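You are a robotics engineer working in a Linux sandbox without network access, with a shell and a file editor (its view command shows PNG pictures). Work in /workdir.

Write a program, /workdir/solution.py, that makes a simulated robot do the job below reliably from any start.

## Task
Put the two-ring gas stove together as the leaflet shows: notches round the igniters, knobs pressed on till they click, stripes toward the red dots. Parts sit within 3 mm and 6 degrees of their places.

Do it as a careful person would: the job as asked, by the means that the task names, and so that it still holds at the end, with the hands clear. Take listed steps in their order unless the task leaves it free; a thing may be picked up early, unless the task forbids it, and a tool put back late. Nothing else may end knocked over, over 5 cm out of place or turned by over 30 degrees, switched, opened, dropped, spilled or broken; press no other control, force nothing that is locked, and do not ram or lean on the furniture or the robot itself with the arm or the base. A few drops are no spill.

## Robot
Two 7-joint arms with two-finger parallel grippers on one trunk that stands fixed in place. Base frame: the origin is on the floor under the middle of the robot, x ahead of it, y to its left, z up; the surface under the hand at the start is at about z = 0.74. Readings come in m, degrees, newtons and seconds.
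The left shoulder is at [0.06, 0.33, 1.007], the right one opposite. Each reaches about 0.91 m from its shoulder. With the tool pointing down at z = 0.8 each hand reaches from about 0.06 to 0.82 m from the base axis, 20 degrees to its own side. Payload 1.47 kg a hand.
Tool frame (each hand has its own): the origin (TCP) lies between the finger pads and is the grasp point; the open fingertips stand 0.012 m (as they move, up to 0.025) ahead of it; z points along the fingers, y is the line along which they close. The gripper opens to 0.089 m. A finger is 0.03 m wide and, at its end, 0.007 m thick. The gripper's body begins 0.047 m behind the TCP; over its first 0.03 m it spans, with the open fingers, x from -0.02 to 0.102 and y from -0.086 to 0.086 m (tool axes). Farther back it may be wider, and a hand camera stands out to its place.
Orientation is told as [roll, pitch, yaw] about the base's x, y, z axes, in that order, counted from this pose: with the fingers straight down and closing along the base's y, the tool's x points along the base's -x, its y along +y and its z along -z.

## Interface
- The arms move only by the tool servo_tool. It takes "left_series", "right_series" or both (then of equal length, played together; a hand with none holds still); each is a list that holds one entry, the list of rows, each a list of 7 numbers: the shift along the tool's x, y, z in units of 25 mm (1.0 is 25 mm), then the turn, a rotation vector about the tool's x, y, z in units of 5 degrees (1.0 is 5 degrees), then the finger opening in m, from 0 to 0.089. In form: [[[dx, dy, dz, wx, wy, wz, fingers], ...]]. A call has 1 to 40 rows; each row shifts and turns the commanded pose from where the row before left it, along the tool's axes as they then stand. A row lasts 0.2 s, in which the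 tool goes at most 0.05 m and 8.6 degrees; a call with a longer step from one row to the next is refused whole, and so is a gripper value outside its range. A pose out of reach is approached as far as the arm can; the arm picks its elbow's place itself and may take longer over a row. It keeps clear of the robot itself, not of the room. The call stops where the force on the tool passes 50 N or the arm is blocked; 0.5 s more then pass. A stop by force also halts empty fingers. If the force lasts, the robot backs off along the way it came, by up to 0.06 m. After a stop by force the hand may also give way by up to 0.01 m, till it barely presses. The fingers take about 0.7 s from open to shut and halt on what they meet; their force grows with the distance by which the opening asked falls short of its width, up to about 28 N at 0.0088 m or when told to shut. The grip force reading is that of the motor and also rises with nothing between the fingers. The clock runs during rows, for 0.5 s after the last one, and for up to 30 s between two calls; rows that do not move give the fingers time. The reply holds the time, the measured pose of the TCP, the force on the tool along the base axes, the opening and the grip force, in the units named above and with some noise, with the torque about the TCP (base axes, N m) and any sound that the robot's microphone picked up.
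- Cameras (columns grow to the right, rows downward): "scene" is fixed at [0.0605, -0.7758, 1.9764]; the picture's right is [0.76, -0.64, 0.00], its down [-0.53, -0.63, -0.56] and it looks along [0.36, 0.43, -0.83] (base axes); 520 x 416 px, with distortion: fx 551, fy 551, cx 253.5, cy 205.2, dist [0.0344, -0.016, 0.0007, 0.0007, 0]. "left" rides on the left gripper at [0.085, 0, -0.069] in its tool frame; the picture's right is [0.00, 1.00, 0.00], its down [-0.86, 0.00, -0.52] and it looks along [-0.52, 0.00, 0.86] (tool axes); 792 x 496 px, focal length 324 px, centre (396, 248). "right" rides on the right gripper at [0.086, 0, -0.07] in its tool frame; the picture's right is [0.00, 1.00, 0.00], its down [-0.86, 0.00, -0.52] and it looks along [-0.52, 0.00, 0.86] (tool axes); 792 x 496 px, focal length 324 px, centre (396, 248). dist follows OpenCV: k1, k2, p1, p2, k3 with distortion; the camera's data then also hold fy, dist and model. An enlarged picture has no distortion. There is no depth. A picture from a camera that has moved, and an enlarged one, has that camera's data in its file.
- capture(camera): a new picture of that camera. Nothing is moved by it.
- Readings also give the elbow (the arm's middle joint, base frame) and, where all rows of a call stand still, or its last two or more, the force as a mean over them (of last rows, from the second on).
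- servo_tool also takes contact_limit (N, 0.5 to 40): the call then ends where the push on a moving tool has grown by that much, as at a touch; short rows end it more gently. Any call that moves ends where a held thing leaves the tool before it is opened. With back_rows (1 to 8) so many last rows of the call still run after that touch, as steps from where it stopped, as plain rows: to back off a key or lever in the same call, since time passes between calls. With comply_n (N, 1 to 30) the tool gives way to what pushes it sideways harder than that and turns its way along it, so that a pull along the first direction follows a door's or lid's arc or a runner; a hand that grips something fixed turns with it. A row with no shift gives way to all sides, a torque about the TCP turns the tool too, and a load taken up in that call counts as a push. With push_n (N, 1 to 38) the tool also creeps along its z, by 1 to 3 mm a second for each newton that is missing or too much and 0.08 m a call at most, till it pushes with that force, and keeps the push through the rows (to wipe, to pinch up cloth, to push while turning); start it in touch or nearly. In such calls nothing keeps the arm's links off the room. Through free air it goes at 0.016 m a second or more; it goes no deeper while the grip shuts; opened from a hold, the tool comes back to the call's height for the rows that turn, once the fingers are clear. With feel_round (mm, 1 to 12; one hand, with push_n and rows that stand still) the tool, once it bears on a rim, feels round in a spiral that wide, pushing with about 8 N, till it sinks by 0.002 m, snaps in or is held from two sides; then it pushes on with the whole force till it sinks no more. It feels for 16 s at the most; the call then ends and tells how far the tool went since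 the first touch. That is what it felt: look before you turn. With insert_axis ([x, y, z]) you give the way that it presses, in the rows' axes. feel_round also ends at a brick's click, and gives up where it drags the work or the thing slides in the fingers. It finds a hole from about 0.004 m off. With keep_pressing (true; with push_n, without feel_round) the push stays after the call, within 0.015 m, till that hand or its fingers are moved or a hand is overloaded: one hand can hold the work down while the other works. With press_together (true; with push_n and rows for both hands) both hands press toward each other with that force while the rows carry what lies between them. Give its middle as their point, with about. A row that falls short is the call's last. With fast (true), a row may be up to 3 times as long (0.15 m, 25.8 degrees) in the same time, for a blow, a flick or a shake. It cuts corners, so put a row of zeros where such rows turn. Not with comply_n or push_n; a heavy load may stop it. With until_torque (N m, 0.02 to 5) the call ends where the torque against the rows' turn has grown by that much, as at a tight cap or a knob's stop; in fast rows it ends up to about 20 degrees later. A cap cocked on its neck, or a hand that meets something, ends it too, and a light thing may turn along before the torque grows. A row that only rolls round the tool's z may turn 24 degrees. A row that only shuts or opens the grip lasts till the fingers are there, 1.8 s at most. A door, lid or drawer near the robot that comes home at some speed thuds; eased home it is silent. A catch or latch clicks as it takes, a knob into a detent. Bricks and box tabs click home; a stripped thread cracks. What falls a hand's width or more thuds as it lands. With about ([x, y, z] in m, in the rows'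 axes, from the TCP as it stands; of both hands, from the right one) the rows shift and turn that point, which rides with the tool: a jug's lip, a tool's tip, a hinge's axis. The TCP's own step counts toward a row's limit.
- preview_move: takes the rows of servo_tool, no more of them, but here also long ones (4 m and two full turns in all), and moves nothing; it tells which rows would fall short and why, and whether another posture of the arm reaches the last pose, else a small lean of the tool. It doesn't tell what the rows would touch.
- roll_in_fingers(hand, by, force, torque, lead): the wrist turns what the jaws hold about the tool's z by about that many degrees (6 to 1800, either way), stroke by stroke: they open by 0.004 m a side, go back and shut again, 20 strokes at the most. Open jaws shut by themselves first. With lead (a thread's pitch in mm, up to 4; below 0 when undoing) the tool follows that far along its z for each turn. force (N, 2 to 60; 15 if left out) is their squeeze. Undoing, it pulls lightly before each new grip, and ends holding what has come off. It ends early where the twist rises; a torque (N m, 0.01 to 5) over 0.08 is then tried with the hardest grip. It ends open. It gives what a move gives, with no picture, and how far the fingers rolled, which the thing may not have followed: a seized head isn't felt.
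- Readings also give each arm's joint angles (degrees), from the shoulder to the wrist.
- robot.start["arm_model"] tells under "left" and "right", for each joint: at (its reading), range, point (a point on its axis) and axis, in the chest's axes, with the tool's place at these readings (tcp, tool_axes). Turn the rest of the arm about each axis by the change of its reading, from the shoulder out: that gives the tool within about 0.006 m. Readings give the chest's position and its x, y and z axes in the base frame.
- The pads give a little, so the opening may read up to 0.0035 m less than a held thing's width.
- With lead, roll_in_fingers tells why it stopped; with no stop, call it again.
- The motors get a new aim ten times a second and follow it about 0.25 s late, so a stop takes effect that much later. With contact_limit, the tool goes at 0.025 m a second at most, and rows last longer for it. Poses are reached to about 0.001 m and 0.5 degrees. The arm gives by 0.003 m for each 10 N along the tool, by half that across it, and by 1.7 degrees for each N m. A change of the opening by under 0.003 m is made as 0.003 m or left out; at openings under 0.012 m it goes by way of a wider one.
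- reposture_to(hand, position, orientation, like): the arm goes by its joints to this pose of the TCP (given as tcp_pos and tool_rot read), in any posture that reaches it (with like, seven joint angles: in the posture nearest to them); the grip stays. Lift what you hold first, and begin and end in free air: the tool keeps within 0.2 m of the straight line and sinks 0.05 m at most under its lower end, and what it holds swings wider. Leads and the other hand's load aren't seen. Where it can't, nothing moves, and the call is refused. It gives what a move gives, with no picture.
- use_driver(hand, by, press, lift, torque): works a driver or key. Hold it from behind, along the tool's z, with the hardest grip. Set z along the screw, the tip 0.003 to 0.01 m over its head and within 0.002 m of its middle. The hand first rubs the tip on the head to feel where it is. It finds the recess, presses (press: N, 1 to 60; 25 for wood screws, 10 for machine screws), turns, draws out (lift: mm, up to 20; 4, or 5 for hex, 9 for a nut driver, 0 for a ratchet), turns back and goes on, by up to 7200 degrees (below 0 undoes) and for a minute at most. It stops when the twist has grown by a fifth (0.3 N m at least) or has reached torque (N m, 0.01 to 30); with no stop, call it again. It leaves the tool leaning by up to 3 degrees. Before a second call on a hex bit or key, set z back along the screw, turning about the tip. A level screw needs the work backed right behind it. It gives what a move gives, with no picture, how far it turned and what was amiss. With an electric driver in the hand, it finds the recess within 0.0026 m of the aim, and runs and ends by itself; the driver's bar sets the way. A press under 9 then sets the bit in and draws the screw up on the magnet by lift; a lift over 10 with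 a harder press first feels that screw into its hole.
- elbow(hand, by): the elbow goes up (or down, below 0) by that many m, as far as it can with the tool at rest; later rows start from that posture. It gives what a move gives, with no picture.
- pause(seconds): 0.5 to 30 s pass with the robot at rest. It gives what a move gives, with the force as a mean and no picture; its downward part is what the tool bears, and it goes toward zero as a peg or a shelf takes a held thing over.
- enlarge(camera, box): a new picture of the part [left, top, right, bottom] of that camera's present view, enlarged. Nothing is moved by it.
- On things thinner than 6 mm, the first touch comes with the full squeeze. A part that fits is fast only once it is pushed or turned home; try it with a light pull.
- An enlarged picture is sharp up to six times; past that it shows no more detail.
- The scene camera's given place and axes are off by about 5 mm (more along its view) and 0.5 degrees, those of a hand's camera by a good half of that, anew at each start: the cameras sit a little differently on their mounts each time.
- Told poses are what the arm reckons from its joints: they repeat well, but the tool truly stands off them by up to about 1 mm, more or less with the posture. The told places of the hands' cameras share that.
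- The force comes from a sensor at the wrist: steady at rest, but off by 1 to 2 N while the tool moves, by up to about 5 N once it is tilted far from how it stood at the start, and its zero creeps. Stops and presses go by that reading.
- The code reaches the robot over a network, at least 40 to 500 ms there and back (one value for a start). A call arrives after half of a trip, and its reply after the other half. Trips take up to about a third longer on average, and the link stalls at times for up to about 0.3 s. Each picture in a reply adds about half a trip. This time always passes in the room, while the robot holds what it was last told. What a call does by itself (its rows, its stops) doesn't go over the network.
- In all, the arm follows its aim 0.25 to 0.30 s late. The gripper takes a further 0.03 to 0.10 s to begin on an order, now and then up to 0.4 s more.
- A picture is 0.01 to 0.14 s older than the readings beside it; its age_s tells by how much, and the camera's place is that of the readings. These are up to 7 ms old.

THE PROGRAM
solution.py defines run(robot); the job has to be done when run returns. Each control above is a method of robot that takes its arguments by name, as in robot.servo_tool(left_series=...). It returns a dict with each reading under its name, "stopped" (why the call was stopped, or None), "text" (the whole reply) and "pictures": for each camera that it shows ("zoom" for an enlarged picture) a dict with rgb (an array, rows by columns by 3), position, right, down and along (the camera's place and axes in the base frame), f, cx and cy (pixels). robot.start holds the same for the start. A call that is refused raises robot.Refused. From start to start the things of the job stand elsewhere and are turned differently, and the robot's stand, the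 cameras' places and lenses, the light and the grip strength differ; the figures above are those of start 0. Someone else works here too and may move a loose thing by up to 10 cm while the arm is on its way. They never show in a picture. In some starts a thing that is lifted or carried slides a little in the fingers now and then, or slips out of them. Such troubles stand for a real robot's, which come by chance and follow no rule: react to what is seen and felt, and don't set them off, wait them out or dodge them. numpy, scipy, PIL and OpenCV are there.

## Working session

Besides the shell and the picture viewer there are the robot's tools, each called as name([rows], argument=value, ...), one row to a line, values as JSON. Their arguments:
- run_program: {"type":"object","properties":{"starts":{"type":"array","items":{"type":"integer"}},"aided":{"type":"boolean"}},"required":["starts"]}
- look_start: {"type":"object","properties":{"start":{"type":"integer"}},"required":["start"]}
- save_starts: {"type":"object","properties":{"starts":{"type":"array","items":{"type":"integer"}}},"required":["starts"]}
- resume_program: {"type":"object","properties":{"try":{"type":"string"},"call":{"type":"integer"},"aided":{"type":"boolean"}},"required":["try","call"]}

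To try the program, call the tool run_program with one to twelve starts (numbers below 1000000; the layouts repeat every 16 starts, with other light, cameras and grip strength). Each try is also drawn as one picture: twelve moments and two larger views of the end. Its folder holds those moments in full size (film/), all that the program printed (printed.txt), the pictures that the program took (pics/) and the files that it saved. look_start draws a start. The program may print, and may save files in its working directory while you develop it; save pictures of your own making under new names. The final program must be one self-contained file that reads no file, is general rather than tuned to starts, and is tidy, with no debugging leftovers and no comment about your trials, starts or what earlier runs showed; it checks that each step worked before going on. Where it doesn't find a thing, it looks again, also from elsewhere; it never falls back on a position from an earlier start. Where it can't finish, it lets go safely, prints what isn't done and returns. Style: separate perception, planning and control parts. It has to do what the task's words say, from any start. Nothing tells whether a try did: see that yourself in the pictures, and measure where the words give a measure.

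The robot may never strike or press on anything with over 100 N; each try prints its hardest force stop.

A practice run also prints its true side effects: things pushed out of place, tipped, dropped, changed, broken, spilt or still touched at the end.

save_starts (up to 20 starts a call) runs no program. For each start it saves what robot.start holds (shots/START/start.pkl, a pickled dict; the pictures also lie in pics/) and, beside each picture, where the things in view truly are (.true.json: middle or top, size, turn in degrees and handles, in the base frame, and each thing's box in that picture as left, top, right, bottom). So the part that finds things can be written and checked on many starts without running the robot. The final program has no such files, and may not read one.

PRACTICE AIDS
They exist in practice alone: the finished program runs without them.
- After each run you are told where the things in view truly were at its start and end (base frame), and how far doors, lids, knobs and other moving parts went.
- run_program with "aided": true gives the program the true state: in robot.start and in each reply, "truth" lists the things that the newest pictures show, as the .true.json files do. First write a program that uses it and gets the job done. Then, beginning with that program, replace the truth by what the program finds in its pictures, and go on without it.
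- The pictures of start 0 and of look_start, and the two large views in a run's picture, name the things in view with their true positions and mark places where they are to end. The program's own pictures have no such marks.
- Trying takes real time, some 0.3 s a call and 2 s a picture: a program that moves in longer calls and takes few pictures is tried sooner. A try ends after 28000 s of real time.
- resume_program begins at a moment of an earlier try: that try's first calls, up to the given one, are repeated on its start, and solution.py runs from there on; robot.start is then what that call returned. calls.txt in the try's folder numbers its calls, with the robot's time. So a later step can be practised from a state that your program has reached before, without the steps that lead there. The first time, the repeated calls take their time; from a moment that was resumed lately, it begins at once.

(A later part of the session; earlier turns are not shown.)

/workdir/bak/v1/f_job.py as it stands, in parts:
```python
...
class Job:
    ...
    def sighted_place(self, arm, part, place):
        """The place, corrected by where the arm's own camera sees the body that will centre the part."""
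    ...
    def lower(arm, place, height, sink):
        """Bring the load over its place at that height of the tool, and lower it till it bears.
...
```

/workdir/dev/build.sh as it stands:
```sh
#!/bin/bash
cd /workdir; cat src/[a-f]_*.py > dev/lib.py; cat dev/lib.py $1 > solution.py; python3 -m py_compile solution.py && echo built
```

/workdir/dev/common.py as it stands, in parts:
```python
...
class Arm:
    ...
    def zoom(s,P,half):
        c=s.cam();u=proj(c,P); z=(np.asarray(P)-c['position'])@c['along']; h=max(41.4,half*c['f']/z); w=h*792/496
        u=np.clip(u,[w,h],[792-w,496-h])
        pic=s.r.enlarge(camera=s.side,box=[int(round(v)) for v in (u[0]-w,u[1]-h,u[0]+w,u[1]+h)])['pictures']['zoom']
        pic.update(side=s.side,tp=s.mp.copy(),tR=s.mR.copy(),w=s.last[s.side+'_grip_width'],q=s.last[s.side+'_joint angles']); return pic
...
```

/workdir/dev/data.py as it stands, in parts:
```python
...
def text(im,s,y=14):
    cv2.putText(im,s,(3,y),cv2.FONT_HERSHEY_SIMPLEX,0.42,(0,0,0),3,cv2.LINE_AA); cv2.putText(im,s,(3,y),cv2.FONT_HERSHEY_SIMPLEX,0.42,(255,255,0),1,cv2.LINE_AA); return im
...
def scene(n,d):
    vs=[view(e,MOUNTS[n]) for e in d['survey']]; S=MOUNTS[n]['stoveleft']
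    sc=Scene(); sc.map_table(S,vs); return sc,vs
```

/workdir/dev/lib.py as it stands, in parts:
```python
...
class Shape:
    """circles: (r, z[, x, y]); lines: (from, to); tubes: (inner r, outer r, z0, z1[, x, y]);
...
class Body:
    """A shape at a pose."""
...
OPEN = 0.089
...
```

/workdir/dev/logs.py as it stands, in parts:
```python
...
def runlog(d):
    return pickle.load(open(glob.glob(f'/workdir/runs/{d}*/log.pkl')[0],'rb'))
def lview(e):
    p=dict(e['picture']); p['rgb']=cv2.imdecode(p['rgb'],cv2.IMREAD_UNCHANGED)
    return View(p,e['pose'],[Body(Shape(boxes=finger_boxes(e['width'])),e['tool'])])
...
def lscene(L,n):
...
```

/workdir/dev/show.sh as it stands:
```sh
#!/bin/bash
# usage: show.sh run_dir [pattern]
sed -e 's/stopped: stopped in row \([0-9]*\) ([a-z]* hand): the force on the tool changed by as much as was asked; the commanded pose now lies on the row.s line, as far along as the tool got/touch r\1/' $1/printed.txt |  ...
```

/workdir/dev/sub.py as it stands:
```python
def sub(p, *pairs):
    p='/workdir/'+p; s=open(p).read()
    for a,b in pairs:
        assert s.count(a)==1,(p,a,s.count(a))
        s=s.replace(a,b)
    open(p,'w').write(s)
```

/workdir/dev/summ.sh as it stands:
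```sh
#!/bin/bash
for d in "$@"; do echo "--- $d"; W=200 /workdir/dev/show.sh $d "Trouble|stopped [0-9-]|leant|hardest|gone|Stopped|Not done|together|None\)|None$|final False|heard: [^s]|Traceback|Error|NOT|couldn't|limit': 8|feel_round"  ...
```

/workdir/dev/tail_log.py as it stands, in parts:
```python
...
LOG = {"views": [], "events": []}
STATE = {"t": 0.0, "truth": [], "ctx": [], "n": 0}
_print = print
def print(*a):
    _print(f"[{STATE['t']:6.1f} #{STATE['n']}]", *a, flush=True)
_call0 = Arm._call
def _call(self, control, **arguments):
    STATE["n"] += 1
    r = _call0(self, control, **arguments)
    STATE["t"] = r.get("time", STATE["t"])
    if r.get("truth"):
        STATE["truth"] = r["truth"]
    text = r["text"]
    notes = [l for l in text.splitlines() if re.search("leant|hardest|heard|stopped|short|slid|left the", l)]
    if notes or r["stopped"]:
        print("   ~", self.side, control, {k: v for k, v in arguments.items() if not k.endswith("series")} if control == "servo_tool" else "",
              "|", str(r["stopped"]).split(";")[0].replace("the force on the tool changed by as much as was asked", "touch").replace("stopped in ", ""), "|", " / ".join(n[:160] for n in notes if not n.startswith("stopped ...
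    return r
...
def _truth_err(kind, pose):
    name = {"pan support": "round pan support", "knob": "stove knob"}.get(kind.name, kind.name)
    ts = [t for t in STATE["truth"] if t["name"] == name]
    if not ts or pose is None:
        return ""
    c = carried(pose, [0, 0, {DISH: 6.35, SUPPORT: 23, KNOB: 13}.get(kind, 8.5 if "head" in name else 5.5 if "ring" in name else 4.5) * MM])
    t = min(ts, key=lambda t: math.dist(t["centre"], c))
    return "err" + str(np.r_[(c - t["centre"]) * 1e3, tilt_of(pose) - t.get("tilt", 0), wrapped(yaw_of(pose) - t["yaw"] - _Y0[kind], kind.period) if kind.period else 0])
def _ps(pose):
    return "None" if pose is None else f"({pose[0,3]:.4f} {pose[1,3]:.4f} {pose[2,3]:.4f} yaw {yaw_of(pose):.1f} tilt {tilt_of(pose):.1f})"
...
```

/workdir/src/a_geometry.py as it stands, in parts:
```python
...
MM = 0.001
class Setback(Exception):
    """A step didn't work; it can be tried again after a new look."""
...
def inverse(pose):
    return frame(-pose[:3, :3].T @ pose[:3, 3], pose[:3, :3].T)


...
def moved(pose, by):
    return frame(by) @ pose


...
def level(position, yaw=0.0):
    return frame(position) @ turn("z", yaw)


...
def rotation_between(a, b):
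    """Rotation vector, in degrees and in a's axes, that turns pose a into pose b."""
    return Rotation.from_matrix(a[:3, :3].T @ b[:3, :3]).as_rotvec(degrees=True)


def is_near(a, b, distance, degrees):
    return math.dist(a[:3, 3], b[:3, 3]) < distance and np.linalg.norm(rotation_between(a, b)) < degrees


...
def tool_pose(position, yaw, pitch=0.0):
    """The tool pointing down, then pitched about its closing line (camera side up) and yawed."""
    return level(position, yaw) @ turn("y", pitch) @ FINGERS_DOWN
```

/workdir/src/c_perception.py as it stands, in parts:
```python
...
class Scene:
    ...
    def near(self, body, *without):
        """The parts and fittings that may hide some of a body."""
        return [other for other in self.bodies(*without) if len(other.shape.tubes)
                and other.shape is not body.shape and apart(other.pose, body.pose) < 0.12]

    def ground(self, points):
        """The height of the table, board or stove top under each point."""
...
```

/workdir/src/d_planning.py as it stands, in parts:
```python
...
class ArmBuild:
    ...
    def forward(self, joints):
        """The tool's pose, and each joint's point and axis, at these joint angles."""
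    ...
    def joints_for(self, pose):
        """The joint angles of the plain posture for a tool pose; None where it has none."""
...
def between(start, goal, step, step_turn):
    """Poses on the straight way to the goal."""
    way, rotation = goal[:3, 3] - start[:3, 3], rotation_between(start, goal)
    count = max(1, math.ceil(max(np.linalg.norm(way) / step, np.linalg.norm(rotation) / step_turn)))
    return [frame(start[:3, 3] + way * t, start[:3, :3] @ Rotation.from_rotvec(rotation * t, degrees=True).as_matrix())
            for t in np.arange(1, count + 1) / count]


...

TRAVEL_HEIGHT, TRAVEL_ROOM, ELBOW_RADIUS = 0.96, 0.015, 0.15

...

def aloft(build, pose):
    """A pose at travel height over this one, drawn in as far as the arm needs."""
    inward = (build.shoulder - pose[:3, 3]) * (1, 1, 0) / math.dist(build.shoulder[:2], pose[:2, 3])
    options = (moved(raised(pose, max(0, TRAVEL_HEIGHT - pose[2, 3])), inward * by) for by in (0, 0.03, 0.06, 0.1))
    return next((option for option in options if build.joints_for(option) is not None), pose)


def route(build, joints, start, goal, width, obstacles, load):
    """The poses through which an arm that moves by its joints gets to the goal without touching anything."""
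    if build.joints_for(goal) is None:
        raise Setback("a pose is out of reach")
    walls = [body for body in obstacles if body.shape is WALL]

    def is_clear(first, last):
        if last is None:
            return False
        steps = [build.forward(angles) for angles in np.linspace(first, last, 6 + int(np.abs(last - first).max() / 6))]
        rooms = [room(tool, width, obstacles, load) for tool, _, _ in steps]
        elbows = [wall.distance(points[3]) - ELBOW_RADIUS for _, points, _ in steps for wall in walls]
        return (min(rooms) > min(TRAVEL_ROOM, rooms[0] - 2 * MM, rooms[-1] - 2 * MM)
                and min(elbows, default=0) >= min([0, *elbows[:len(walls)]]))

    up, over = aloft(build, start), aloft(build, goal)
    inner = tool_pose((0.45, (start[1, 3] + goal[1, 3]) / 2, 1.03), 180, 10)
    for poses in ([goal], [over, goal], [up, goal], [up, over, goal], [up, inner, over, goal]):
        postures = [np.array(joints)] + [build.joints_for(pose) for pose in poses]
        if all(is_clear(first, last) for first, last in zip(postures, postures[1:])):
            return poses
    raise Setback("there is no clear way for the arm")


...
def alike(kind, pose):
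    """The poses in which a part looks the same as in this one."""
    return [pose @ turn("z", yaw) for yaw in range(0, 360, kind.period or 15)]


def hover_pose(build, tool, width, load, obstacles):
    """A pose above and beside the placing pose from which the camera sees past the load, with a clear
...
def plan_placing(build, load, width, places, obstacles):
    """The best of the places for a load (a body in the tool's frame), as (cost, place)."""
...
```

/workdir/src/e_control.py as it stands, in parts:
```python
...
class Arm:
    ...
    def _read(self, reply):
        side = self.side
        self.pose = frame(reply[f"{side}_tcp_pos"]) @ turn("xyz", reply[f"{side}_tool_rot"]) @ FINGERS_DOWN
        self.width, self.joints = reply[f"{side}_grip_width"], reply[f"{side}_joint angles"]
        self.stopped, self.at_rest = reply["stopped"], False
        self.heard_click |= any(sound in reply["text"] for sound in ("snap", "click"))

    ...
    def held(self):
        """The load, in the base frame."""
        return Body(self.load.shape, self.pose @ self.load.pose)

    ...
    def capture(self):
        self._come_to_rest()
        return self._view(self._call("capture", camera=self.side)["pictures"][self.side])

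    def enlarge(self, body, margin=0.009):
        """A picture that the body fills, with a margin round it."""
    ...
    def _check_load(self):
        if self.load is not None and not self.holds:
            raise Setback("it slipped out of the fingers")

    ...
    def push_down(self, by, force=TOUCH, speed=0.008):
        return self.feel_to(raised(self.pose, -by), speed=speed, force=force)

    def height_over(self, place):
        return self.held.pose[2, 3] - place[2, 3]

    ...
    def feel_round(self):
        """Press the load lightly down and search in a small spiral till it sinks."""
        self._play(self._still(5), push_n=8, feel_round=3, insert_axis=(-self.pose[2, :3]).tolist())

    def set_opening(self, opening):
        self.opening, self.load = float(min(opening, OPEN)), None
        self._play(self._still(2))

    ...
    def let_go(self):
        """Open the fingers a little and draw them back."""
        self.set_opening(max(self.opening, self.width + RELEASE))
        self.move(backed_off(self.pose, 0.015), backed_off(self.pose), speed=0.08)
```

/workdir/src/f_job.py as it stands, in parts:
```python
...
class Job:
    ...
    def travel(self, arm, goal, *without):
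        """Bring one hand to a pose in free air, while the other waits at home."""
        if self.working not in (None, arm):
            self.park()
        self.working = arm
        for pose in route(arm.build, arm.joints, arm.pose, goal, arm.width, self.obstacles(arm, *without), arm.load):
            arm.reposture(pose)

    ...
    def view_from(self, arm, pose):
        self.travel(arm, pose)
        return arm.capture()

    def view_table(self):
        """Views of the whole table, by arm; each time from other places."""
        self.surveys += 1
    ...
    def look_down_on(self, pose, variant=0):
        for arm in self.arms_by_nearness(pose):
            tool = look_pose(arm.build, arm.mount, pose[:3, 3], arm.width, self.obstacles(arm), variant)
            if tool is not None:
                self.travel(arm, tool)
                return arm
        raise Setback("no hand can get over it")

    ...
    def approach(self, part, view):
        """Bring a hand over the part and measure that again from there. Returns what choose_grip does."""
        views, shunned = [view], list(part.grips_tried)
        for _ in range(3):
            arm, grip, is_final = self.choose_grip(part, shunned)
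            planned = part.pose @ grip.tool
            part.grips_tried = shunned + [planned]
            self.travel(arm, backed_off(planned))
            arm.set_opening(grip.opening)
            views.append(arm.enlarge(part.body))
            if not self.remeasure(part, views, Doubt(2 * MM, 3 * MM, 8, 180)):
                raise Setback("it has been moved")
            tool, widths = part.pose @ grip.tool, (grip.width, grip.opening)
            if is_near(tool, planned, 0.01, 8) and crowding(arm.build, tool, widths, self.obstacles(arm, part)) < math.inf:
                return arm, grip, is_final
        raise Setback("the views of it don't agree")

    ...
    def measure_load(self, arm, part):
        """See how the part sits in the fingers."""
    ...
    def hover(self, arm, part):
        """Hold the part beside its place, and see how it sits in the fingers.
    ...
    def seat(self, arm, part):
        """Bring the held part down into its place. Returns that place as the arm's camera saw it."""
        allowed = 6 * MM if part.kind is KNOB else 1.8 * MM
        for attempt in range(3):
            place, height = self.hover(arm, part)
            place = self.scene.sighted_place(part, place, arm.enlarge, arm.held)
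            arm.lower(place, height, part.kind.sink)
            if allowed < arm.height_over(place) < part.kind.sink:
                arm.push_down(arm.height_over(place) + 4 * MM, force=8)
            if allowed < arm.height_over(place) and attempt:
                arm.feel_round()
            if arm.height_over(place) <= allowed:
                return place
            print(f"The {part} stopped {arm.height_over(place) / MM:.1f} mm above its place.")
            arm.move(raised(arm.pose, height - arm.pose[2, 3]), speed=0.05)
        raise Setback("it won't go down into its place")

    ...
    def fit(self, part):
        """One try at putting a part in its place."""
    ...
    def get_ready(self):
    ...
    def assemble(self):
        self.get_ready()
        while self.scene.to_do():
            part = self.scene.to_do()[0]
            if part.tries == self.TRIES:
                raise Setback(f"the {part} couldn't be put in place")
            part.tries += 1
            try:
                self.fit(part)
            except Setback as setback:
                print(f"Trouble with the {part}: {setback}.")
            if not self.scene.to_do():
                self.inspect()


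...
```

```bash
cd /workdir && python3 - <<'E'
import sys; sys.path.insert(0,'dev')
from sub import sub
sub('src/f_job.py',
('''        for attempt in range(3):
            place, height = self.hover(arm, part)
            place = self.scene.sighted_place(part, place, arm.enlarge, arm.held)
            arm.lower(place, height, part.kind.sink)
            if allowed < arm.height_over(place) < part.kind.sink:
                arm.push_down(arm.height_over(place) + 4 * MM, force=8)
            if allowed < arm.height_over(place) and attempt:
                arm.feel_round()
''','''        for _ in range(3):
            place, height = self.hover(arm, part)
            place = self.scene.sighted_place(part, place, arm.enlarge, arm.held)
            arm.lower(place, height, part.kind.sink)
            if allowed < arm.height_over(place):
                self.measure_load(arm, part)
            if allowed < arm.height_over(place) < part.kind.sink + 2 * MM:
                arm.feel_round()
'''),
('''        self.travel(arm, pose)
        return arm.capture()
''','''        self.travel(arm, pose)
        if arm.opening < OPEN:
            arm.set_opening(OPEN)
        return arm.capture()
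'''))
sub('src/d_planning.py',
('''TRAVEL_HEIGHT, TRAVEL_ROOM, ELBOW_RADIUS = 0.96, 0.015, 0.15''','''TRAVEL_HEIGHTS, TRAVEL_ROOM, ELBOW_RADIUS = (0.87, 0.91, 0.96), 0.015, 0.15'''),
('''def aloft(build, pose):
    """A pose at travel height over this one, drawn in as far as the arm needs."""''','''def aloft(build, pose, height):
    """A pose at that height over this one, drawn in as far as the arm needs."""'''),
('''max(0, TRAVEL_HEIGHT - pose[2, 3])''','''max(0, height - pose[2, 3])'''),
('''    up, over = aloft(build, start), aloft(build, goal)
    inner = tool_pose((0.45, (start[1, 3] + goal[1, 3]) / 2, 1.03), 180, 10)
    for poses in ([goal], [over, goal], [up, goal], [up, over, goal], [up, inner, over, goal]):
''','''    def ways():
        """Direct first, then ever higher; a load is kept as low as can be."""
        yield [goal]
        for height in TRAVEL_HEIGHTS if load else TRAVEL_HEIGHTS[-1:]:
            up, over = aloft(build, start, height), aloft(build, goal, height)
            yield from ([over, goal], [up, goal], [up, over, goal])
        yield [up, tool_pose((0.45, (start[1, 3] + goal[1, 3]) / 2, 1.03), 180, 10), over, goal]

    for poses in ways():
'''))
s=open('dev/tail_log.py').read()
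s=s.replace('''    notes = [l for''','''    if arguments.get("feel_round"):
        print("   FEEL", " / ".join(l for l in text.splitlines() if "first touch" in l or "felt" in l or "stopped" in l)[:400], "| tool x", self.pose[:2, 0])
    notes = [l for''')
s=s.replace('''def print(*a):
    _print(f"[{STATE['t']:6.1f} #{STATE['n']}]", *a, flush=True)''','''_file = open("log.txt", "w")
def print(*a):
    _print(f"[{STATE['t']:6.1f} #{STATE['n']}]", *a, flush=True, file=_file)
    if re.match("Trouble|Stopped|Not done|The stove is|Traceback", str(a[0])):
        _print(f"[{STATE['t']:6.1f}]", str(a[0])[-600:], flush=True)''')
open('dev/tail_log.py','w').write(s)
s=open('dev/show.sh').read().replace('$1/printed.txt','$(ls $1/log.txt $1/printed.txt 2>/dev/null | head -1)')
open('dev/show.sh','w').write(s)
E
cat > dev/tail_drop.py <<'E'


# ---------------- dev: drop every part once on its way, photograph it, and go on to the next
import random as _random
LOG["drops"] = []
def _truth_of(job, part, near):
    arm = job.arms[0]
    arm._call("pause", seconds=1.5)
    arm._call("capture", camera="scene")
    name = {"pan support": "round pan support", "knob": "stove knob"}.get(part.kind.name, part.kind.name)
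    ts = [t for t in STATE["truth"] if t["name"] == name]
    twin = [p for p in job.scene.parts if p.kind is part.kind and p is not part and p.pose is not None]
    if twin and len(ts) > 1:
        ts.remove(min(ts, key=lambda t: math.dist(t["centre"][:2], twin[0].pose[:2, 3])))
    return min(ts, key=lambda t: math.dist(t["centre"][:2], near[:2, 3])) if ts else None
_RND = _random.Random()
_hover1 = Job.hover
def _drop_on_way(self, arm, part, share):
    places, obstacles = alike(part.kind, self.scene.place(part)), self.obstacles(arm, part)
    place = plan_placing(arm.build, arm.load, arm.width, places, obstacles)[1]
    goal = hover_pose(arm.build, place @ inverse(arm.load.pose), arm.width, arm.load, obstacles)
    poses = route(arm.build, arm.joints, arm.pose, goal, arm.width, obstacles, arm.load)
    js = [np.array(arm.joints)] + [arm.build.joints_for(p) for p in poses]
    path = [arm.build.forward(j)[0] for a, b in zip(js, js[1:]) for j in np.linspace(a, b, 200)[1:]]
    path = path + between(goal, moved(goal, ((place @ inverse(arm.load.pose)) - goal)[:3, 3] * (1, 1, 0)), 0.002, 1)
    steps, last = [], arm.pose
    for p in path:
        if not is_near(p, last, 0.032, 7):
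            steps.append(p); last = p
    steps.append(path[-1])
    k = min(len(steps) - 1, int(share * len(steps)))
    rows, here = [], arm.pose
    for i, pose in enumerate(steps[:k + 3]):
        rows.append([*((inverse(here) @ pose)[:3, 3] / 0.025).tolist(), *(rotation_between(here, pose) / 5).tolist(), 0.0 if i < k else min(OPEN, arm.width + 0.004)])
        here = pose
    load = arm.load
    for first in range(0, len(rows), 40):
        arm._read(arm._call("servo_tool", **{f"{arm.side}_series": [rows[first:first + 40]]}))
    arm.opening = min(OPEN, arm.held_width + 0.004)
    print(f"   DROP {part} at step {k}/{len(steps)} {_ps(steps[k] @ load.pose)}")
    return steps[k] @ load.pose
def _hover(self, arm, part):
    if getattr(part, "dropped", 0) >= DROPS_EACH or _RND.random() > DROP_CHANCE:
        return _hover1(self, arm, part)
    part.dropped = getattr(part, "dropped", 0) + 1
    at = _drop_on_way(self, arm, part, _RND.random() ** 0.8)
    arm.held_width = 1.0
    truth = _truth_of(self, part, at)
    print("   LANDED", truth)
    sc = self.scene
    LOG["drops"].append(dict(n=STATE["n"], part=sc.parts.index(part), at=at, truth=truth, all=STATE["truth"], parts=[(p.pose, p.done) for p in sc.parts], fell_from=arm.held.pose))
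    if PHOTOS and truth and truth["centre"][2] > 0.7 and (truth["tilt"] > 8 or _RND.random() < 0.2):
        load, opening = arm.load, arm.opening
        arm.let_go()
        first = STATE["n"]
        spot = level(truth["centre"])
        for variant in range(3):
            try:
                a = self.look_down_on(spot, variant)
            except Setback:
                continue
            a.set_opening(OPEN)
            STATE["ctx"].append("photo"); a.capture(); a.enlarge(Body(Shape(circles=[(part.kind.shape.radius / MM + 4, 0)]), spot)); STATE["ctx"].pop()
        LOG["drops"][-1]["photos"] = (first, STATE["n"])
        self.in_hand = None
        part.pose = level((*truth["centre"][:2], sc.ground(np.array(truth["centre"]))))
        if truth["tilt"] > 40:
            part.done = True
            sc.extra = getattr(sc, "extra", []) + [Body(Shape(tubes=[(0, part.kind.shape.radius / MM, -20, 20)]), spot)]
    raise Setback("it slipped out of the fingers")
Job.hover = _hover
_assemble0 = Job.assemble
def _assemble(self):
    if not PHOTOS:
        return _assemble0(self)
    self.get_ready()
    for part in self.scene.parts:
        while not part.done and part.tries < 4 + DROPS_EACH:
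            part.tries += 1
            try:
                self.fit(part)
            except Setback as setback:
                print(f"Trouble with the {part}: {setback}.")
        part.done = True
Job.assemble = _assemble
E
echo 'DROPS_EACH, DROP_CHANCE, PHOTOS = 2, 1.0, True' > /tmp/cfg.py; dev/build.sh "dev/tail_log.py dev/tail_drop.py /tmp/cfg.py"
```

```text
built
```

run_program(starts=[48,49,50,51], aided=true)

```text
start 48: the program ran to its end; ended at 2229 s after 1325 calls; force stops 0; side effects: stove knob l on the floor; picture: runs/019_start48/film.png
truly, at the start (base frame, m): two-ring gas stove middle [0.627, -0.05, 0.778], turned -90.0 degrees; drip dish middle [0.503, 0.383, 0.755], turned -101.0 degrees; large burner head middle [0.574, 0.222, 0.757], turned -126.0 degrees; large flame ring middle [0.656, 0.22, 0.754], turned -91.0 degrees; large burner lid middle [0.734, 0.219, 0.753], turned -91.0 degrees; round pan support middle [0.749, 0.355, 0.772], turned -36.0 degrees; drip dish middle [0.511, -0.437, 0.755], turned -90.0 degrees; small burner head middle [0.586, -0.29, 0.757], turned -64.0 degrees; small flame ring middle [0.653, -0.307, 0.754], turned -90.0 degrees; small burner lid middle [0.501, -0.552, 0.744], turned 20.0 degrees; round pan support middle [0.721, -0.435, 0.772], turned 146.0 degrees; stove knob middle [0.446, 0.131, 0.753], turned -57.0 degrees; stove knob middle [0.439, -0.086, 0.753], turned 93.0 degrees; grey drying board middle [0.606, -0.385, 0.744], turned -90.0 degrees; grey drying board middle [0.611, 0.299, 0.744], turned -91.0 degrees
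truly, at the end (base frame, m): two-ring gas stove middle [0.627, -0.05, 0.778], turned -90.0 degrees; drip dish middle [0.645, 0.043, 0.802], turned -120.0 degrees; large burner head middle [0.672, 0.041, 0.814], turned -78.0 degrees; large flame ring middle [0.674, 0.04, 0.822], turned 94.0 degrees; large burner lid middle [0.553, -0.036, 0.8], turned -48.0 degrees; round pan support middle [0.603, 0.038, 0.836], turned -85.0 degrees; drip dish middle [0.645, -0.142, 0.802], turned -37.0 degrees; small burner head middle [0.645, -0.143, 0.808], turned -91.0 degrees; small flame ring middle [0.632, -0.258, 0.753], turned 113.0 degrees; small burner lid middle [0.59, -0.264, 0.753], turned -117.0 degrees; round pan support middle [0.645, 0.042, 0.819], turned -180.0 degrees; stove knob middle [0.296, -0.074, 0.013], turned -179.0 degrees; stove knob middle [0.523, 0.043, 0.813], turned -86.0 degrees; grey drying board middle [0.606, -0.385, 0.744], turned -90.0 degrees; grey drying board middle [0.611, 0.299, 0.744], turned -91.0 degrees
.8] Trouble with the large flame ring: it slipped out of the fingers.
[ 700.5] Trouble with the large flame ring: it slipped out of the fingers.
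[ 763.1] Trouble with the small flame ring: it slipped out of the fingers.
[ 814.9] Trouble with the small flame ring: it slipped out of the fingers.
[ 856.5] Trouble with the large burner lid: it slipped out of the fingers.
[ 863.8] Trouble with the large burner lid: it isn't where it was.
[1007.9] Trouble with the large burner lid: it slipped out of the fingers.
[1115.7] Trouble with the large burner lid: it won't go down into its place.
[1165.7] Trouble with the large burner lid: the fingers closed to 3.5 mm instead of 55.4.
[1239.8] Trouble with the large burner lid: it won't go down into its place.
[1281.7] Trouble with the small burner lid: it slipped out of the fingers.
[1308.0] Trouble with the small burner lid: it slipped out of the fingers.
[1353.6] Trouble with the small burner lid: it slipped out of the fingers.
[1379.3] Trouble with the pan support of the large burner: it slipped out of the fingers.
[1428.2] Trouble with the pan support of the large burner: it slipped out of the fingers.
[1431.1] Trouble with the pan support of the large burner: it isn't where it was.
[1625.9] Trouble with the pan support of the small burner: it slipped out of the fingers.
[1631.2] Trouble with the pan support of the small burner: it isn't where it was.
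[1662.8] Trouble with the pan support of the small burner: it isn't to be seen.
[1695.8] Trouble with the pan support of the small burner: there is no clear way for the arm.
[1752.0] Trouble with the pan support of the small burner: it isn't where it was.
[1853.8] Trouble with the pan support of the small burner: it slipped out of the fingers.
[1881.6] Trouble with the knob of the large burner: it slipped out of the fingers.
[1911.4] Trouble with the knob of the large burner: it slipped out of the fingers.
[1918.0] Trouble with the knob of the large burner: it isn't where it was.
[2046.8] Trouble with the knob of the small burner: it isn't where it was.
[2105.1] Trouble with the knob of the small burner: it isn't where it was.
[2163.5] Trouble with the knob of the small burner: it isn't where it was.
[2178.7] Trouble with the knob of the small burner: there is no clear way for the arm.
[2209.0] Trouble with the knob of the small burner: no hand can get over it.
[2209.0] Trouble with the knob of the small burner: no hand can get over it.
[2228.6] The stove is together.

start 49: the program ran to its end; ended at 2501 s after 1411 calls; force stops 0; side effects: stove knob l on the floor; picture: runs/019_start49/film.png
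truly, at the start (base frame, m): two-ring gas stove middle [0.626, 0.0, 0.778], turned -90.0 degrees; drip dish middle [0.517, 0.425, 0.755], turned -107.0 degrees; large burner head middle [0.556, 0.299, 0.757], turned -96.0 degrees; large flame ring middle [0.636, 0.237, 0.754], turned 76.0 degrees; large burner lid middle [0.88, 0.314, 0.744], turned -42.0 degrees; round pan support middle [0.709, 0.457, 0.772], turned -24.0 degrees; drip dish middle [0.504, -0.474, 0.755], turned 90.0 degrees; small burner head middle [0.567, -0.258, 0.757], turned 109.0 degrees; small flame ring middle [0.663, -0.273, 0.754], turned -92.0 degrees; small burner lid middle [0.741, -0.276, 0.753], turned -92.0 degrees; round pan support middle [0.697, -0.437, 0.772], turned 12.0 degrees; stove knob middle [0.418, 0.315, 0.753], turned 148.0 degrees; stove knob middle [0.453, -0.298, 0.762], turned -54.0 degrees; grey drying board middle [0.606, 0.335, 0.744], turned -90.0 degrees; grey drying board middle [0.613, -0.35, 0.744], turned -92.0 degrees
truly, at the end (base frame, m): two-ring gas stove middle [0.627, 0.0, 0.778], turned -90.0 degrees; drip dish middle [0.646, 0.094, 0.802], turned -139.0 degrees; large burner head middle [0.645, 0.093, 0.808], turned -90.0 degrees; large burner lid middle [0.646, 0.092, 0.823], turned -3.0 degrees; round pan support middle [0.586, 0.232, 0.799], turned -89.0 degrees; drip dish middle [0.646, -0.092, 0.802], turned 145.0 degrees; small burner head middle [0.646, -0.093, 0.808], turned -90.0 degrees; small flame ring middle [0.656, -0.209, 0.758], turned -178.0 degrees; small burner lid middle [0.64, -0.093, 0.817], turned -149.0 degrees; round pan support middle [0.647, 0.094, 0.819], turned 89.0 degrees; stove knob middle [0.054, 0.465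, 0.016], turned 76.0 degrees; stove knob middle [0.523, 0.093, 0.812], turned -90.0 degrees; grey drying board middle [0.606, 0.335, 0.744], turned -90.0 degrees; grey drying board middle [0.613, -0.35, 0.744], turned -92.0 degrees
54.1] Trouble with the small burner head: it slipped out of the fingers.
[ 779.4] Trouble with the small burner head: it can't be put down as it sits in the fingers.
[ 920.4] Trouble with the large flame ring: it slipped out of the fingers.
[ 949.7] Trouble with the large flame ring: it slipped out of the fingers.
[1035.6] Trouble with the small flame ring: it slipped out of the fingers.
[1060.0] Trouble with the large burner lid: the fingers closed to 0.0 mm instead of 55.4.
[1108.5] Trouble with the large burner lid: it slipped out of the fingers.
[1178.1] Trouble with the large burner lid: it slipped out of the fingers.
[1308.0] Trouble with the small burner lid: it slipped out of the fingers.
[1341.0] Trouble with the small burner lid: it slipped out of the fingers.
[1347.9] Trouble with the small burner lid: it isn't where it was.
[1404.0] Trouble with the small burner lid: it isn't where it was.
[1437.0] Trouble with the small burner lid: it isn't to be seen.
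[1491.4] Trouble with the small burner lid: it isn't to be seen.
[1563.0] Trouble with the pan support of the large burner: it slipped out of the fingers.
[1568.4] Trouble with the pan support of the large burner: it isn't where it was.
[1649.0] Trouble with the pan support of the large burner: it slipped out of the fingers.
[1780.0] Trouble with the pan support of the small burner: it isn't to be seen.
[1833.7] Trouble with the pan support of the small burner: it isn't to be seen.
[1890.3] Trouble with the pan support of the small burner: it isn't to be seen.
[1946.2] Trouble with the pan support of the small burner: it isn't to be seen.
[2001.8] Trouble with the pan support of the small burner: it isn't to be seen.
[2049.2] Trouble with the pan support of the small burner: it isn't to be seen.
[2091.3] Trouble with the knob of the large burner: it slipped out of the fingers.
[2120.5] Trouble with the knob of the large burner: it slipped out of the fingers.
[2126.9] Trouble with the knob of the large burner: it isn't where it was.
[2244.9] Trouble with the knob of the small burner: it isn't to be seen.
[2313.3] Trouble with the knob of the small burner: it isn't where it was.
[2346.3] Trouble with the knob of the small burner: it isn't to be seen.
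[2395.1] Trouble with the knob of the small burner: it isn't to be seen.
[2438.1] Trouble with the knob of the small burner: it isn't to be seen.
[2483.6] Trouble with the knob of the small burner: it isn't to be seen.
[2500.8] The stove is together.

start 50: the program ran to its end; ended at 1877 s after 1176 calls; force stops 0; side effects: none; picture: runs/019_start50/film.png
truly, at the start (base frame, m): two-ring gas stove middle [0.677, 0.0, 0.778], turned -90.0 degrees; drip dish middle [0.512, 0.412, 0.755], turned -33.0 degrees; large burner head middle [0.63, 0.268, 0.757], turned -125.0 degrees; large flame ring middle [0.712, 0.269, 0.754], turned -90.0 degrees; large burner lid middle [0.79, 0.269, 0.753], turned -90.0 degrees; round pan support middle [0.802, 0.448, 0.77], turned -127.0 degrees; drip dish middle [0.564, -0.459, 0.755], turned 66.0 degrees; small burner head middle [0.612, -0.272, 0.757], turned -52.0 degrees; small flame ring middle [0.694, -0.268, 0.754], turned -87.0 degrees; small burner lid middle [0.772, -0.264, 0.753], turned -87.0 degrees; round pan support middle [0.768, -0.371, 0.772], turned -2.0 degrees; stove knob middle [0.493, 0.076, 0.753], turned 4.0 degrees; stove knob middle [0.501, -0.116, 0.753], turned 11.0 degrees; grey drying board middle [0.651, -0.349, 0.744], turned -87.0 degrees
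truly, at the end (base frame, m): two-ring gas stove middle [0.676, 0.0, 0.778], turned -90.0 degrees; drip dish middle [0.694, 0.094, 0.802], turned -73.0 degrees; large burner head middle [0.695, 0.092, 0.808], turned -90.0 degrees; large flame ring middle [0.695, 0.091, 0.817], turned -105.0 degrees; large burner lid middle [0.676, 0.117, 0.817], turned -132.0 degrees; round pan support middle [0.694, 0.094, 0.819], turned -180.0 degrees; drip dish middle [0.694, -0.094, 0.802], turned 96.0 degrees; small burner head middle [0.694, -0.092, 0.808], turned -89.0 degrees; small flame ring middle [0.668, -0.12, 0.811], turned -106.0 degrees; small burner lid middle [0.578, -0.002, 0.8], turned -62.0 degrees; round pan support middle [0.693, -0.094, 0.819], turned 90.0 degrees; stove knob middle [0.454, 0.097, 0.753], turned 162.0 degrees; stove knob middle [0.506, -0.11, 0.753], turned -14.0 degrees
t of the fingers.
[ 394.6] Trouble with the large burner head: it slipped out of the fingers.
[ 440.6] Trouble with the large burner head: it slipped out of the fingers.
[ 523.5] Trouble with the small burner head: it slipped out of the fingers.
[ 567.1] Trouble with the small burner head: it slipped out of the fingers.
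[ 641.4] Trouble with the large flame ring: it slipped out of the fingers.
[ 672.8] Trouble with the large flame ring: it slipped out of the fingers.
[ 757.7] Trouble with the small flame ring: it slipped out of the fingers.
[ 775.1] Trouble with the small flame ring: it has been moved.
[ 778.8] Trouble with the small flame ring: it isn't where it was.
[ 835.7] Trouble with the small flame ring: it isn't where it was.
[ 936.4] Trouble with the small flame ring: it slipped out of the fingers.
[ 949.3] Trouble with the small flame ring: it has been moved.
[1000.0] Trouble with the large burner lid: it slipped out of the fingers.
[1014.3] Trouble with the large burner lid: it has been moved.
[1030.1] Trouble with the large burner lid: it has been moved.
[1083.8] Trouble with the large burner lid: it isn't where it was.
[1137.2] Trouble with the large burner lid: no hand can get a grip on it.
[1159.7] Trouble with the large burner lid: no hand can get a grip on it.
[1206.6] Trouble with the small burner lid: it slipped out of the fingers.
[1259.8] Trouble with the small burner lid: it slipped out of the fingers.
[1296.7] Trouble with the small burner lid: its place doesn't show where it was.
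[1391.4] Trouble with the small burner lid: its place doesn't show where it was.
[1431.0] Trouble with the small burner lid: its place doesn't show where it was.
[1470.2] Trouble with the small burner lid: its place doesn't show where it was.
[1510.1] Trouble with the pan support of the large burner: it slipped out of the fingers.
[1540.2] Trouble with the pan support of the large burner: it slipped out of the fingers.
[1605.2] Trouble with the pan support of the small burner: it slipped out of the fingers.
[1650.7] Trouble with the pan support of the small burner: it slipped out of the fingers.
[1653.6] Trouble with the pan support of the small burner: it isn't where it was.
[1797.0] Trouble with the knob of the large burner: it slipped out of the fingers.
[1824.9] Trouble with the knob of the small burner: it slipped out of the fingers.
[1874.6] Trouble with the knob of the small burner: it slipped out of the fingers.
[1877.4] Not done: small flame ring.

start 51: the program ran to its end; ended at 1820 s after 1114 calls; force stops 0; side effects: none; picture: runs/019_start51/film.png
truly, at the start (base frame, m): two-ring gas stove middle [0.627, -0.05, 0.778], turned -90.0 degrees; drip dish middle [0.519, 0.37, 0.755], turned -175.0 degrees; large burner head middle [0.58, 0.22, 0.757], turned 63.0 degrees; large flame ring middle [0.663, 0.211, 0.754], turned -87.0 degrees; large burner lid middle [0.741, 0.215, 0.753], turned -87.0 degrees; round pan support middle [0.664, 0.361, 0.772], turned 176.0 degrees; drip dish middle [0.535, -0.525, 0.755], turned -97.0 degrees; small burner head middle [0.55, -0.325, 0.757], turned -115.0 degrees; small flame ring middle [0.655, -0.395, 0.754], turned 25.0 degrees; small burner lid middle [0.671, -0.32,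 0.753], turned -165.0 degrees; round pan support middle [0.735, -0.512, 0.769], turned -104.0 degrees; stove knob middle [0.443, 0.113, 0.753], turned -33.0 degrees; stove knob middle [0.441, -0.21, 0.753], turned 115.0 degrees; grey drying board middle [0.613, 0.286, 0.744], turned -87.0 degrees; grey drying board middle [0.597, -0.399, 0.744], turned -91.0 degrees
truly, at the end (base frame, m): two-ring gas stove middle [0.627, -0.05, 0.778], turned -90.0 degrees; drip dish middle [0.645, 0.043, 0.802], turned 152.0 degrees; large burner head middle [0.646, 0.043, 0.808], turned -90.0 degrees; large flame ring middle [0.646, 0.044, 0.817], turned -10.0 degrees; large burner lid middle [0.709, 0.181, 0.753], turned 96.0 degrees; round pan support middle [0.61, 0.18, 0.8], turned 120.0 degrees; drip dish middle [0.646, -0.142, 0.802], turned -49.0 degrees; small burner head middle [0.645, -0.142, 0.808], turned -89.0 degrees; small flame ring middle [0.646, -0.142, 0.817], turned 0.0 degrees; small burner lid middle [0.668, -0.26, 0.749], turned -158.0 degrees; round pan support middle [0.646, -0.142, 0.819], turned 0.0 degrees; stove knob middle [0.431, 0.021, 0.756], turned 42.0 degrees; stove knob middle [0.523, -0.143, 0.812], turned -88.0 degrees; grey drying board middle [0.597, -0.399, 0.744], turned -91.0 degrees; grey drying board middle [0.613, 0.286, 0.744], turned -87.0 degrees
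ers.
[ 395.5] Trouble with the drip dish of the small burner: it slipped out of the fingers.
[ 438.1] Trouble with the drip dish of the small burner: it slipped out of the fingers.
[ 515.3] Trouble with the large burner head: it slipped out of the fingers.
[ 556.5] Trouble with the large burner head: it slipped out of the fingers.
[ 617.0] Trouble with the small burner head: it slipped out of the fingers.
[ 667.8] Trouble with the small burner head: it slipped out of the fingers.
[ 726.3] Trouble with the large flame ring: it slipped out of the fingers.
[ 773.0] Trouble with the large flame ring: it slipped out of the fingers.
[ 850.8] Trouble with the small flame ring: it slipped out of the fingers.
[ 875.7] Trouble with the small flame ring: it slipped out of the fingers.
[ 971.5] Trouble with the large burner lid: it slipped out of the fingers.
[1022.7] Trouble with the small burner lid: it slipped out of the fingers.
[1037.3] Trouble with the small burner lid: it has been moved.
[1048.8] Trouble with the small burner lid: no hand can get a grip on it.
[1131.0] Trouble with the small burner lid: no hand can get a grip on it.
[1167.1] Trouble with the small burner lid: no hand can get a grip on it.
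[1200.3] Trouble with the small burner lid: no hand can get a grip on it.
[1274.8] Trouble with the pan support of the large burner: it slipped out of the fingers.
[1279.9] Trouble with the pan support of the large burner: it isn't where it was.
[1333.0] Trouble with the pan support of the large burner: it isn't where it was.
[1423.7] Trouble with the pan support of the large burner: it slipped out of the fingers.
[1427.0] Trouble with the pan support of the large burner: it isn't where it was.
[1439.2] Trouble with the pan support of the large burner: there is no clear way for the arm.
[1466.2] Trouble with the pan support of the small burner: it slipped out of the fingers.
[1514.8] Trouble with the pan support of the small burner: it slipped out of the fingers.
[1575.8] Trouble with the knob of the large burner: it slipped out of the fingers.
[1625.2] Trouble with the knob of the large burner: it slipped out of the fingers.
[1673.7] Trouble with the knob of the small burner: it slipped out of the fingers.
[1697.0] Trouble with the knob of the small burner: it slipped out of the fingers.
[1715.2] Trouble with the knob of the small burner: it has been moved.
[1773.2] Trouble with the knob of the small burner: it has been moved.
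[1819.9] The stove is together.
```

```bash
cd /workdir && sed -i 's/if re.match("Trouble|Stopped|Not done|The stove is|Traceback", str(a\[0\])):/if re.match("Stopped|Not done|The stove is|Traceback", str(a[0])):/' dev/tail_log.py && cat > dev/drops.py <<'E'
import sys,glob; sys.path.insert(0,'/workdir/dev')
from logs import *
rows=[]
for d in sys.argv[1:]:
    L=runlog(d)
    for x in L['drops']:
        sc=lscene(L,x['n']); t=x['truth']; k=sc.parts[x['part']].kind
        if t is None: rows.append((k.name,d[-2:],x['n'],'not in view')); continue
        c=np.array(t['centre']); g=float(sc.ground(c)); 
        rows.append((k.name,d[-2:],x['n'],f"h {1e3*(x['at'][2,3]-float(sc.ground(x['at'][:3,3]))):4.0f} went {1e3*math.dist(c[:2],x['at'][:2,3]):4.0f} tilt {t['tilt']:3d} over {1e3*(t['foot_top_z'][0]-g):4.0f} {'stove' if g>0.79 else 'table'} {'P' if 'photos' in x else ''}"))
for r in sorted(rows,key=lambda r:r[0].split()[-1]): print(f"{r[0][:17]:17}",*r[1:])
E
python3 dev/drops.py 019_start48 019_start49 019_start50 019_start51
```

```text
drip dish         48 79 h   75 went   25 tilt   9 over   -2 table P
drip dish         48 111 h   25 went    5 tilt   3 over   -1 stove P
drip dish         48 168 h   25 went   36 tilt   8 over   -2 stove 
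drip dish         48 188 h   50 went   29 tilt   9 over   -2 stove P
drip dish         49 79 h   25 went   32 tilt   0 over   -0 stove 
drip dish         49 126 h   25 went   26 tilt  11 over   -3 stove P
drip dish         49 211 h   72 went   31 tilt  12 over   -2 table P
drip dish         49 243 h   25 went   33 tilt   8 over   -4 stove 
drip dish         50 79 h   76 went   30 tilt  10 over   -1 table P
drip dish         50 111 h   88 went   31 tilt  12 over   -2 table P
drip dish         50 167 h   25 went   31 tilt   0 over    0 stove 
drip dish         50 187 h   25 went   25 tilt   9 over   -2 stove P
drip dish         51 79 h   75 went   27 tilt   0 over    0 table 
drip dish         51 126 h   25 went   53 tilt  31 over   14 table P
drip dish         51 211 h   25 went   40 tilt   0 over   -1 stove P
drip dish         51 243 h   29 went   24 tilt   2 over   -1 stove P
large burner head 48 244 h   28 went   34 tilt   0 over   -0 stove 
large burner head 48 264 h   28 went   25 tilt  15 over   -0 stove P
small burner head 48 323 h   28 went   35 tilt  25 over   -4 stove P
small burner head 48 355 h   49 went    8 tilt  18 over    1 stove P
large burner head 49 318 h   28 went   35 tilt   0 over   -0 stove 
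large burner head 49 338 h   28 went   21 tilt  15 over    1 stove P
small burner head 49 395 h   28 went   23 tilt  23 over   -2 stove P
small burner head 49 427 h   28 went   25 tilt  16 over    2 stove P
large burner head 50 244 h   28 went   32 tilt  20 over   -4 stove P
large burner head 50 276 h   60 went   26 tilt  19 over   -3 stove P
small burner head 50 335 h   28 went   26 tilt  18 over    2 stove P
small burner head 50 367 h   41 went    3 tilt  10 over   11 stove P
large burner head 51 299 h   29 went   12 tilt  17 over   -5 stove P
large burner head 51 331 h   55 went   19 tilt  20 over   -4 stove P
small burner head 51 389 h   28 went   33 tilt   0 over   -1 stove 
small burner head 51 409 h   41 went   23 tilt  17 over   -3 stove P
knob              48 1143 h   62 went   15 tilt   0 over   -0 stove 
knob              48 1160 h   62 went  255 tilt 131 over -749 table 
knob              49 1174 h   72 went    4 tilt   0 over    1 table 
knob              49 1194 h   84 went  550 tilt  90 over -748 table 
knob              50 1108 h   76 went   57 tilt 131 over   -8 table P
knob              50 1141 h   76 went    4 tilt   0 over    1 table 
knob              50 1158 h   25 went   55 tilt 131 over   -8 table P
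knob              51 955 h   73 went    9 tilt   0 over   -0 table 
knob              51 972 h   27 went   89 tilt  90 over   -4 table P
knob              51 1005 h   34 went    5 tilt   0 over   -1 stove P
knob              51 1037 h   27 went   86 tilt   0 over   -0 table 
large burner lid  48 554 h   45 went   67 tilt   0 over   -0 stove 
large burner lid  48 606 h   47 went   88 tilt   0 over   -0 stove P
small burner lid  48 785 h   78 went   14 tilt   0 over    1 table 
small burner lid  48 819 h   40 went   40 tilt 180 over    9 table P
large burner lid  49 642 h   85 went   37 tilt  18 over   11 stove P
large burner lid  49 678 h   47 went   65 tilt  15 over   -1 stove P
small burner lid  49 762 h   40 went   21 tilt   0 over   -0 stove 
small burner lid  49 782 h   47 went    4 tilt   0 over   16 stove 
large burner lid  50 640 h   47 went   30 tilt  33 over   -1 stove P
small burner lid  50 756 h   41 went   36 tilt   0 over    0 stove 
small burner lid  50 776 h   57 went   34 tilt  20 over   -3 stove P
large burner lid  51 620 h  105 went   40 tilt 180 over    0 table P
small burner lid  51 653 h   90 went   16 tilt  13 over   -2 table P
large flame ring  48 411 h   85 went    9 tilt  16 over   -1 table P
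large flame ring  48 443 h   40 went   32 tilt  27 over   -1 stove P
small flame ring  48 501 h   87 went   31 tilt   0 over    1 table 
small flame ring  48 521 h   83 went   16 tilt 153 over   -2 table P
large flame ring  49 532 h   38 went   11 tilt   0 over   13 stove 
large flame ring  49 552 h   40 went   28 tilt   6 over   11 stove 
small flame ring  49 596 h   32 went   35 tilt  90 over   -6 table P
large flame ring  50 429 h   74 went   31 tilt   0 over    1 table 
large flame ring  50 449 h   40 went   16 tilt   7 over   10 stove 
small flame ring  50 493 h   40 went   23 tilt  27 over   -1 stove P
small flame ring  50 599 h   44 went   12 tilt  27 over    0 stove P
large flame ring  51 465 h   39 went   18 tilt   7 over   10 stove 
large flame ring  51 485 h   47 went    7 tilt   6 over   10 stove P
small flame ring  51 544 h   37 went   25 tilt   0 over   -1 stove P
small flame ring  51 576 h   42 went   13 tilt   5 over   12 stove 
pan support       48 852 h   82 went   31 tilt   0 over    1 table 
pan support       48 872 h   33 went   59 tilt  30 over   -6 table P
pan support       48 986 h   95 went   56 tilt  31 over   -4 table P
pan support       48 1111 h  103 went   23 tilt  16 over   -0 stove P
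pan support       49 886 h   45 went   99 tilt  30 over   -1 table P
pan support       49 946 h   45 went   13 tilt   8 over   -4 stove 
pan support       50 944 h   37 went  237 tilt   0 over    1 table 
pan support       50 964 h   35 went    3 tilt   0 over    0 stove 
pan support       50 1005 h   79 went   17 tilt   0 over    1 table 
pan support       50 1022 h   35 went  138 tilt  29 over  -11 table P
pan support       51 741 h   89 went   31 tilt  27 over  -10 table P
pan support       51 831 h   96 went   33 tilt  29 over  -11 table P
pan support       51 876 h   35 went   34 tilt   8 over   -5 stove 
pan support       51 896 h   35 went   31 tilt   9 over   -5 stove P
```

```bash
cd /workdir && cat > dev/dropsheet.py <<'E'
import sys; sys.path.insert(0,'/workdir/dev')
from logs import *
_L={}
def getlog(r):
    if r not in _L: _L[r]=runlog(r)
    return _L[r]
def photos(r,n):
    L=getlog(r); x=[x for x in L['drops'] if x['n']==n][0]; a,b=x['photos']
    es=[e for e in L['views'] if a<e['n']<=b]
    return x,es[0::2],es[1::2]
if __name__=='__main__':
    ims=[]
    for s in sys.argv[1:]:
        r,n=s.split(':'); x,wide,zoom=photos('019_start'+r,int(n))
        for e in zoom[:2]:
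            im=lview(e).rgb; h,w=im.shape[:2]; im=cv2.resize(im[:,(w-h)//2:(w+h)//2],(270,270),interpolation=cv2.INTER_AREA)
            ims.append(text(im,f"{s} tilt {x['truth']['tilt']}"))
    while len(ims)%6: ims.append(np.zeros_like(ims[0]))
    cv2.imwrite('/workdir/v.png',np.vstack([np.hstack(ims[i:i+6]) for i in range(0,len(ims),6)])[...,::-1])
E
python3 dev/dropsheet.py 48:819 51:620 48:521 49:596 50:1108 51:972 50:640 50:493 51:653 48:872 51:741 51:126
```

```text
(no output)
```

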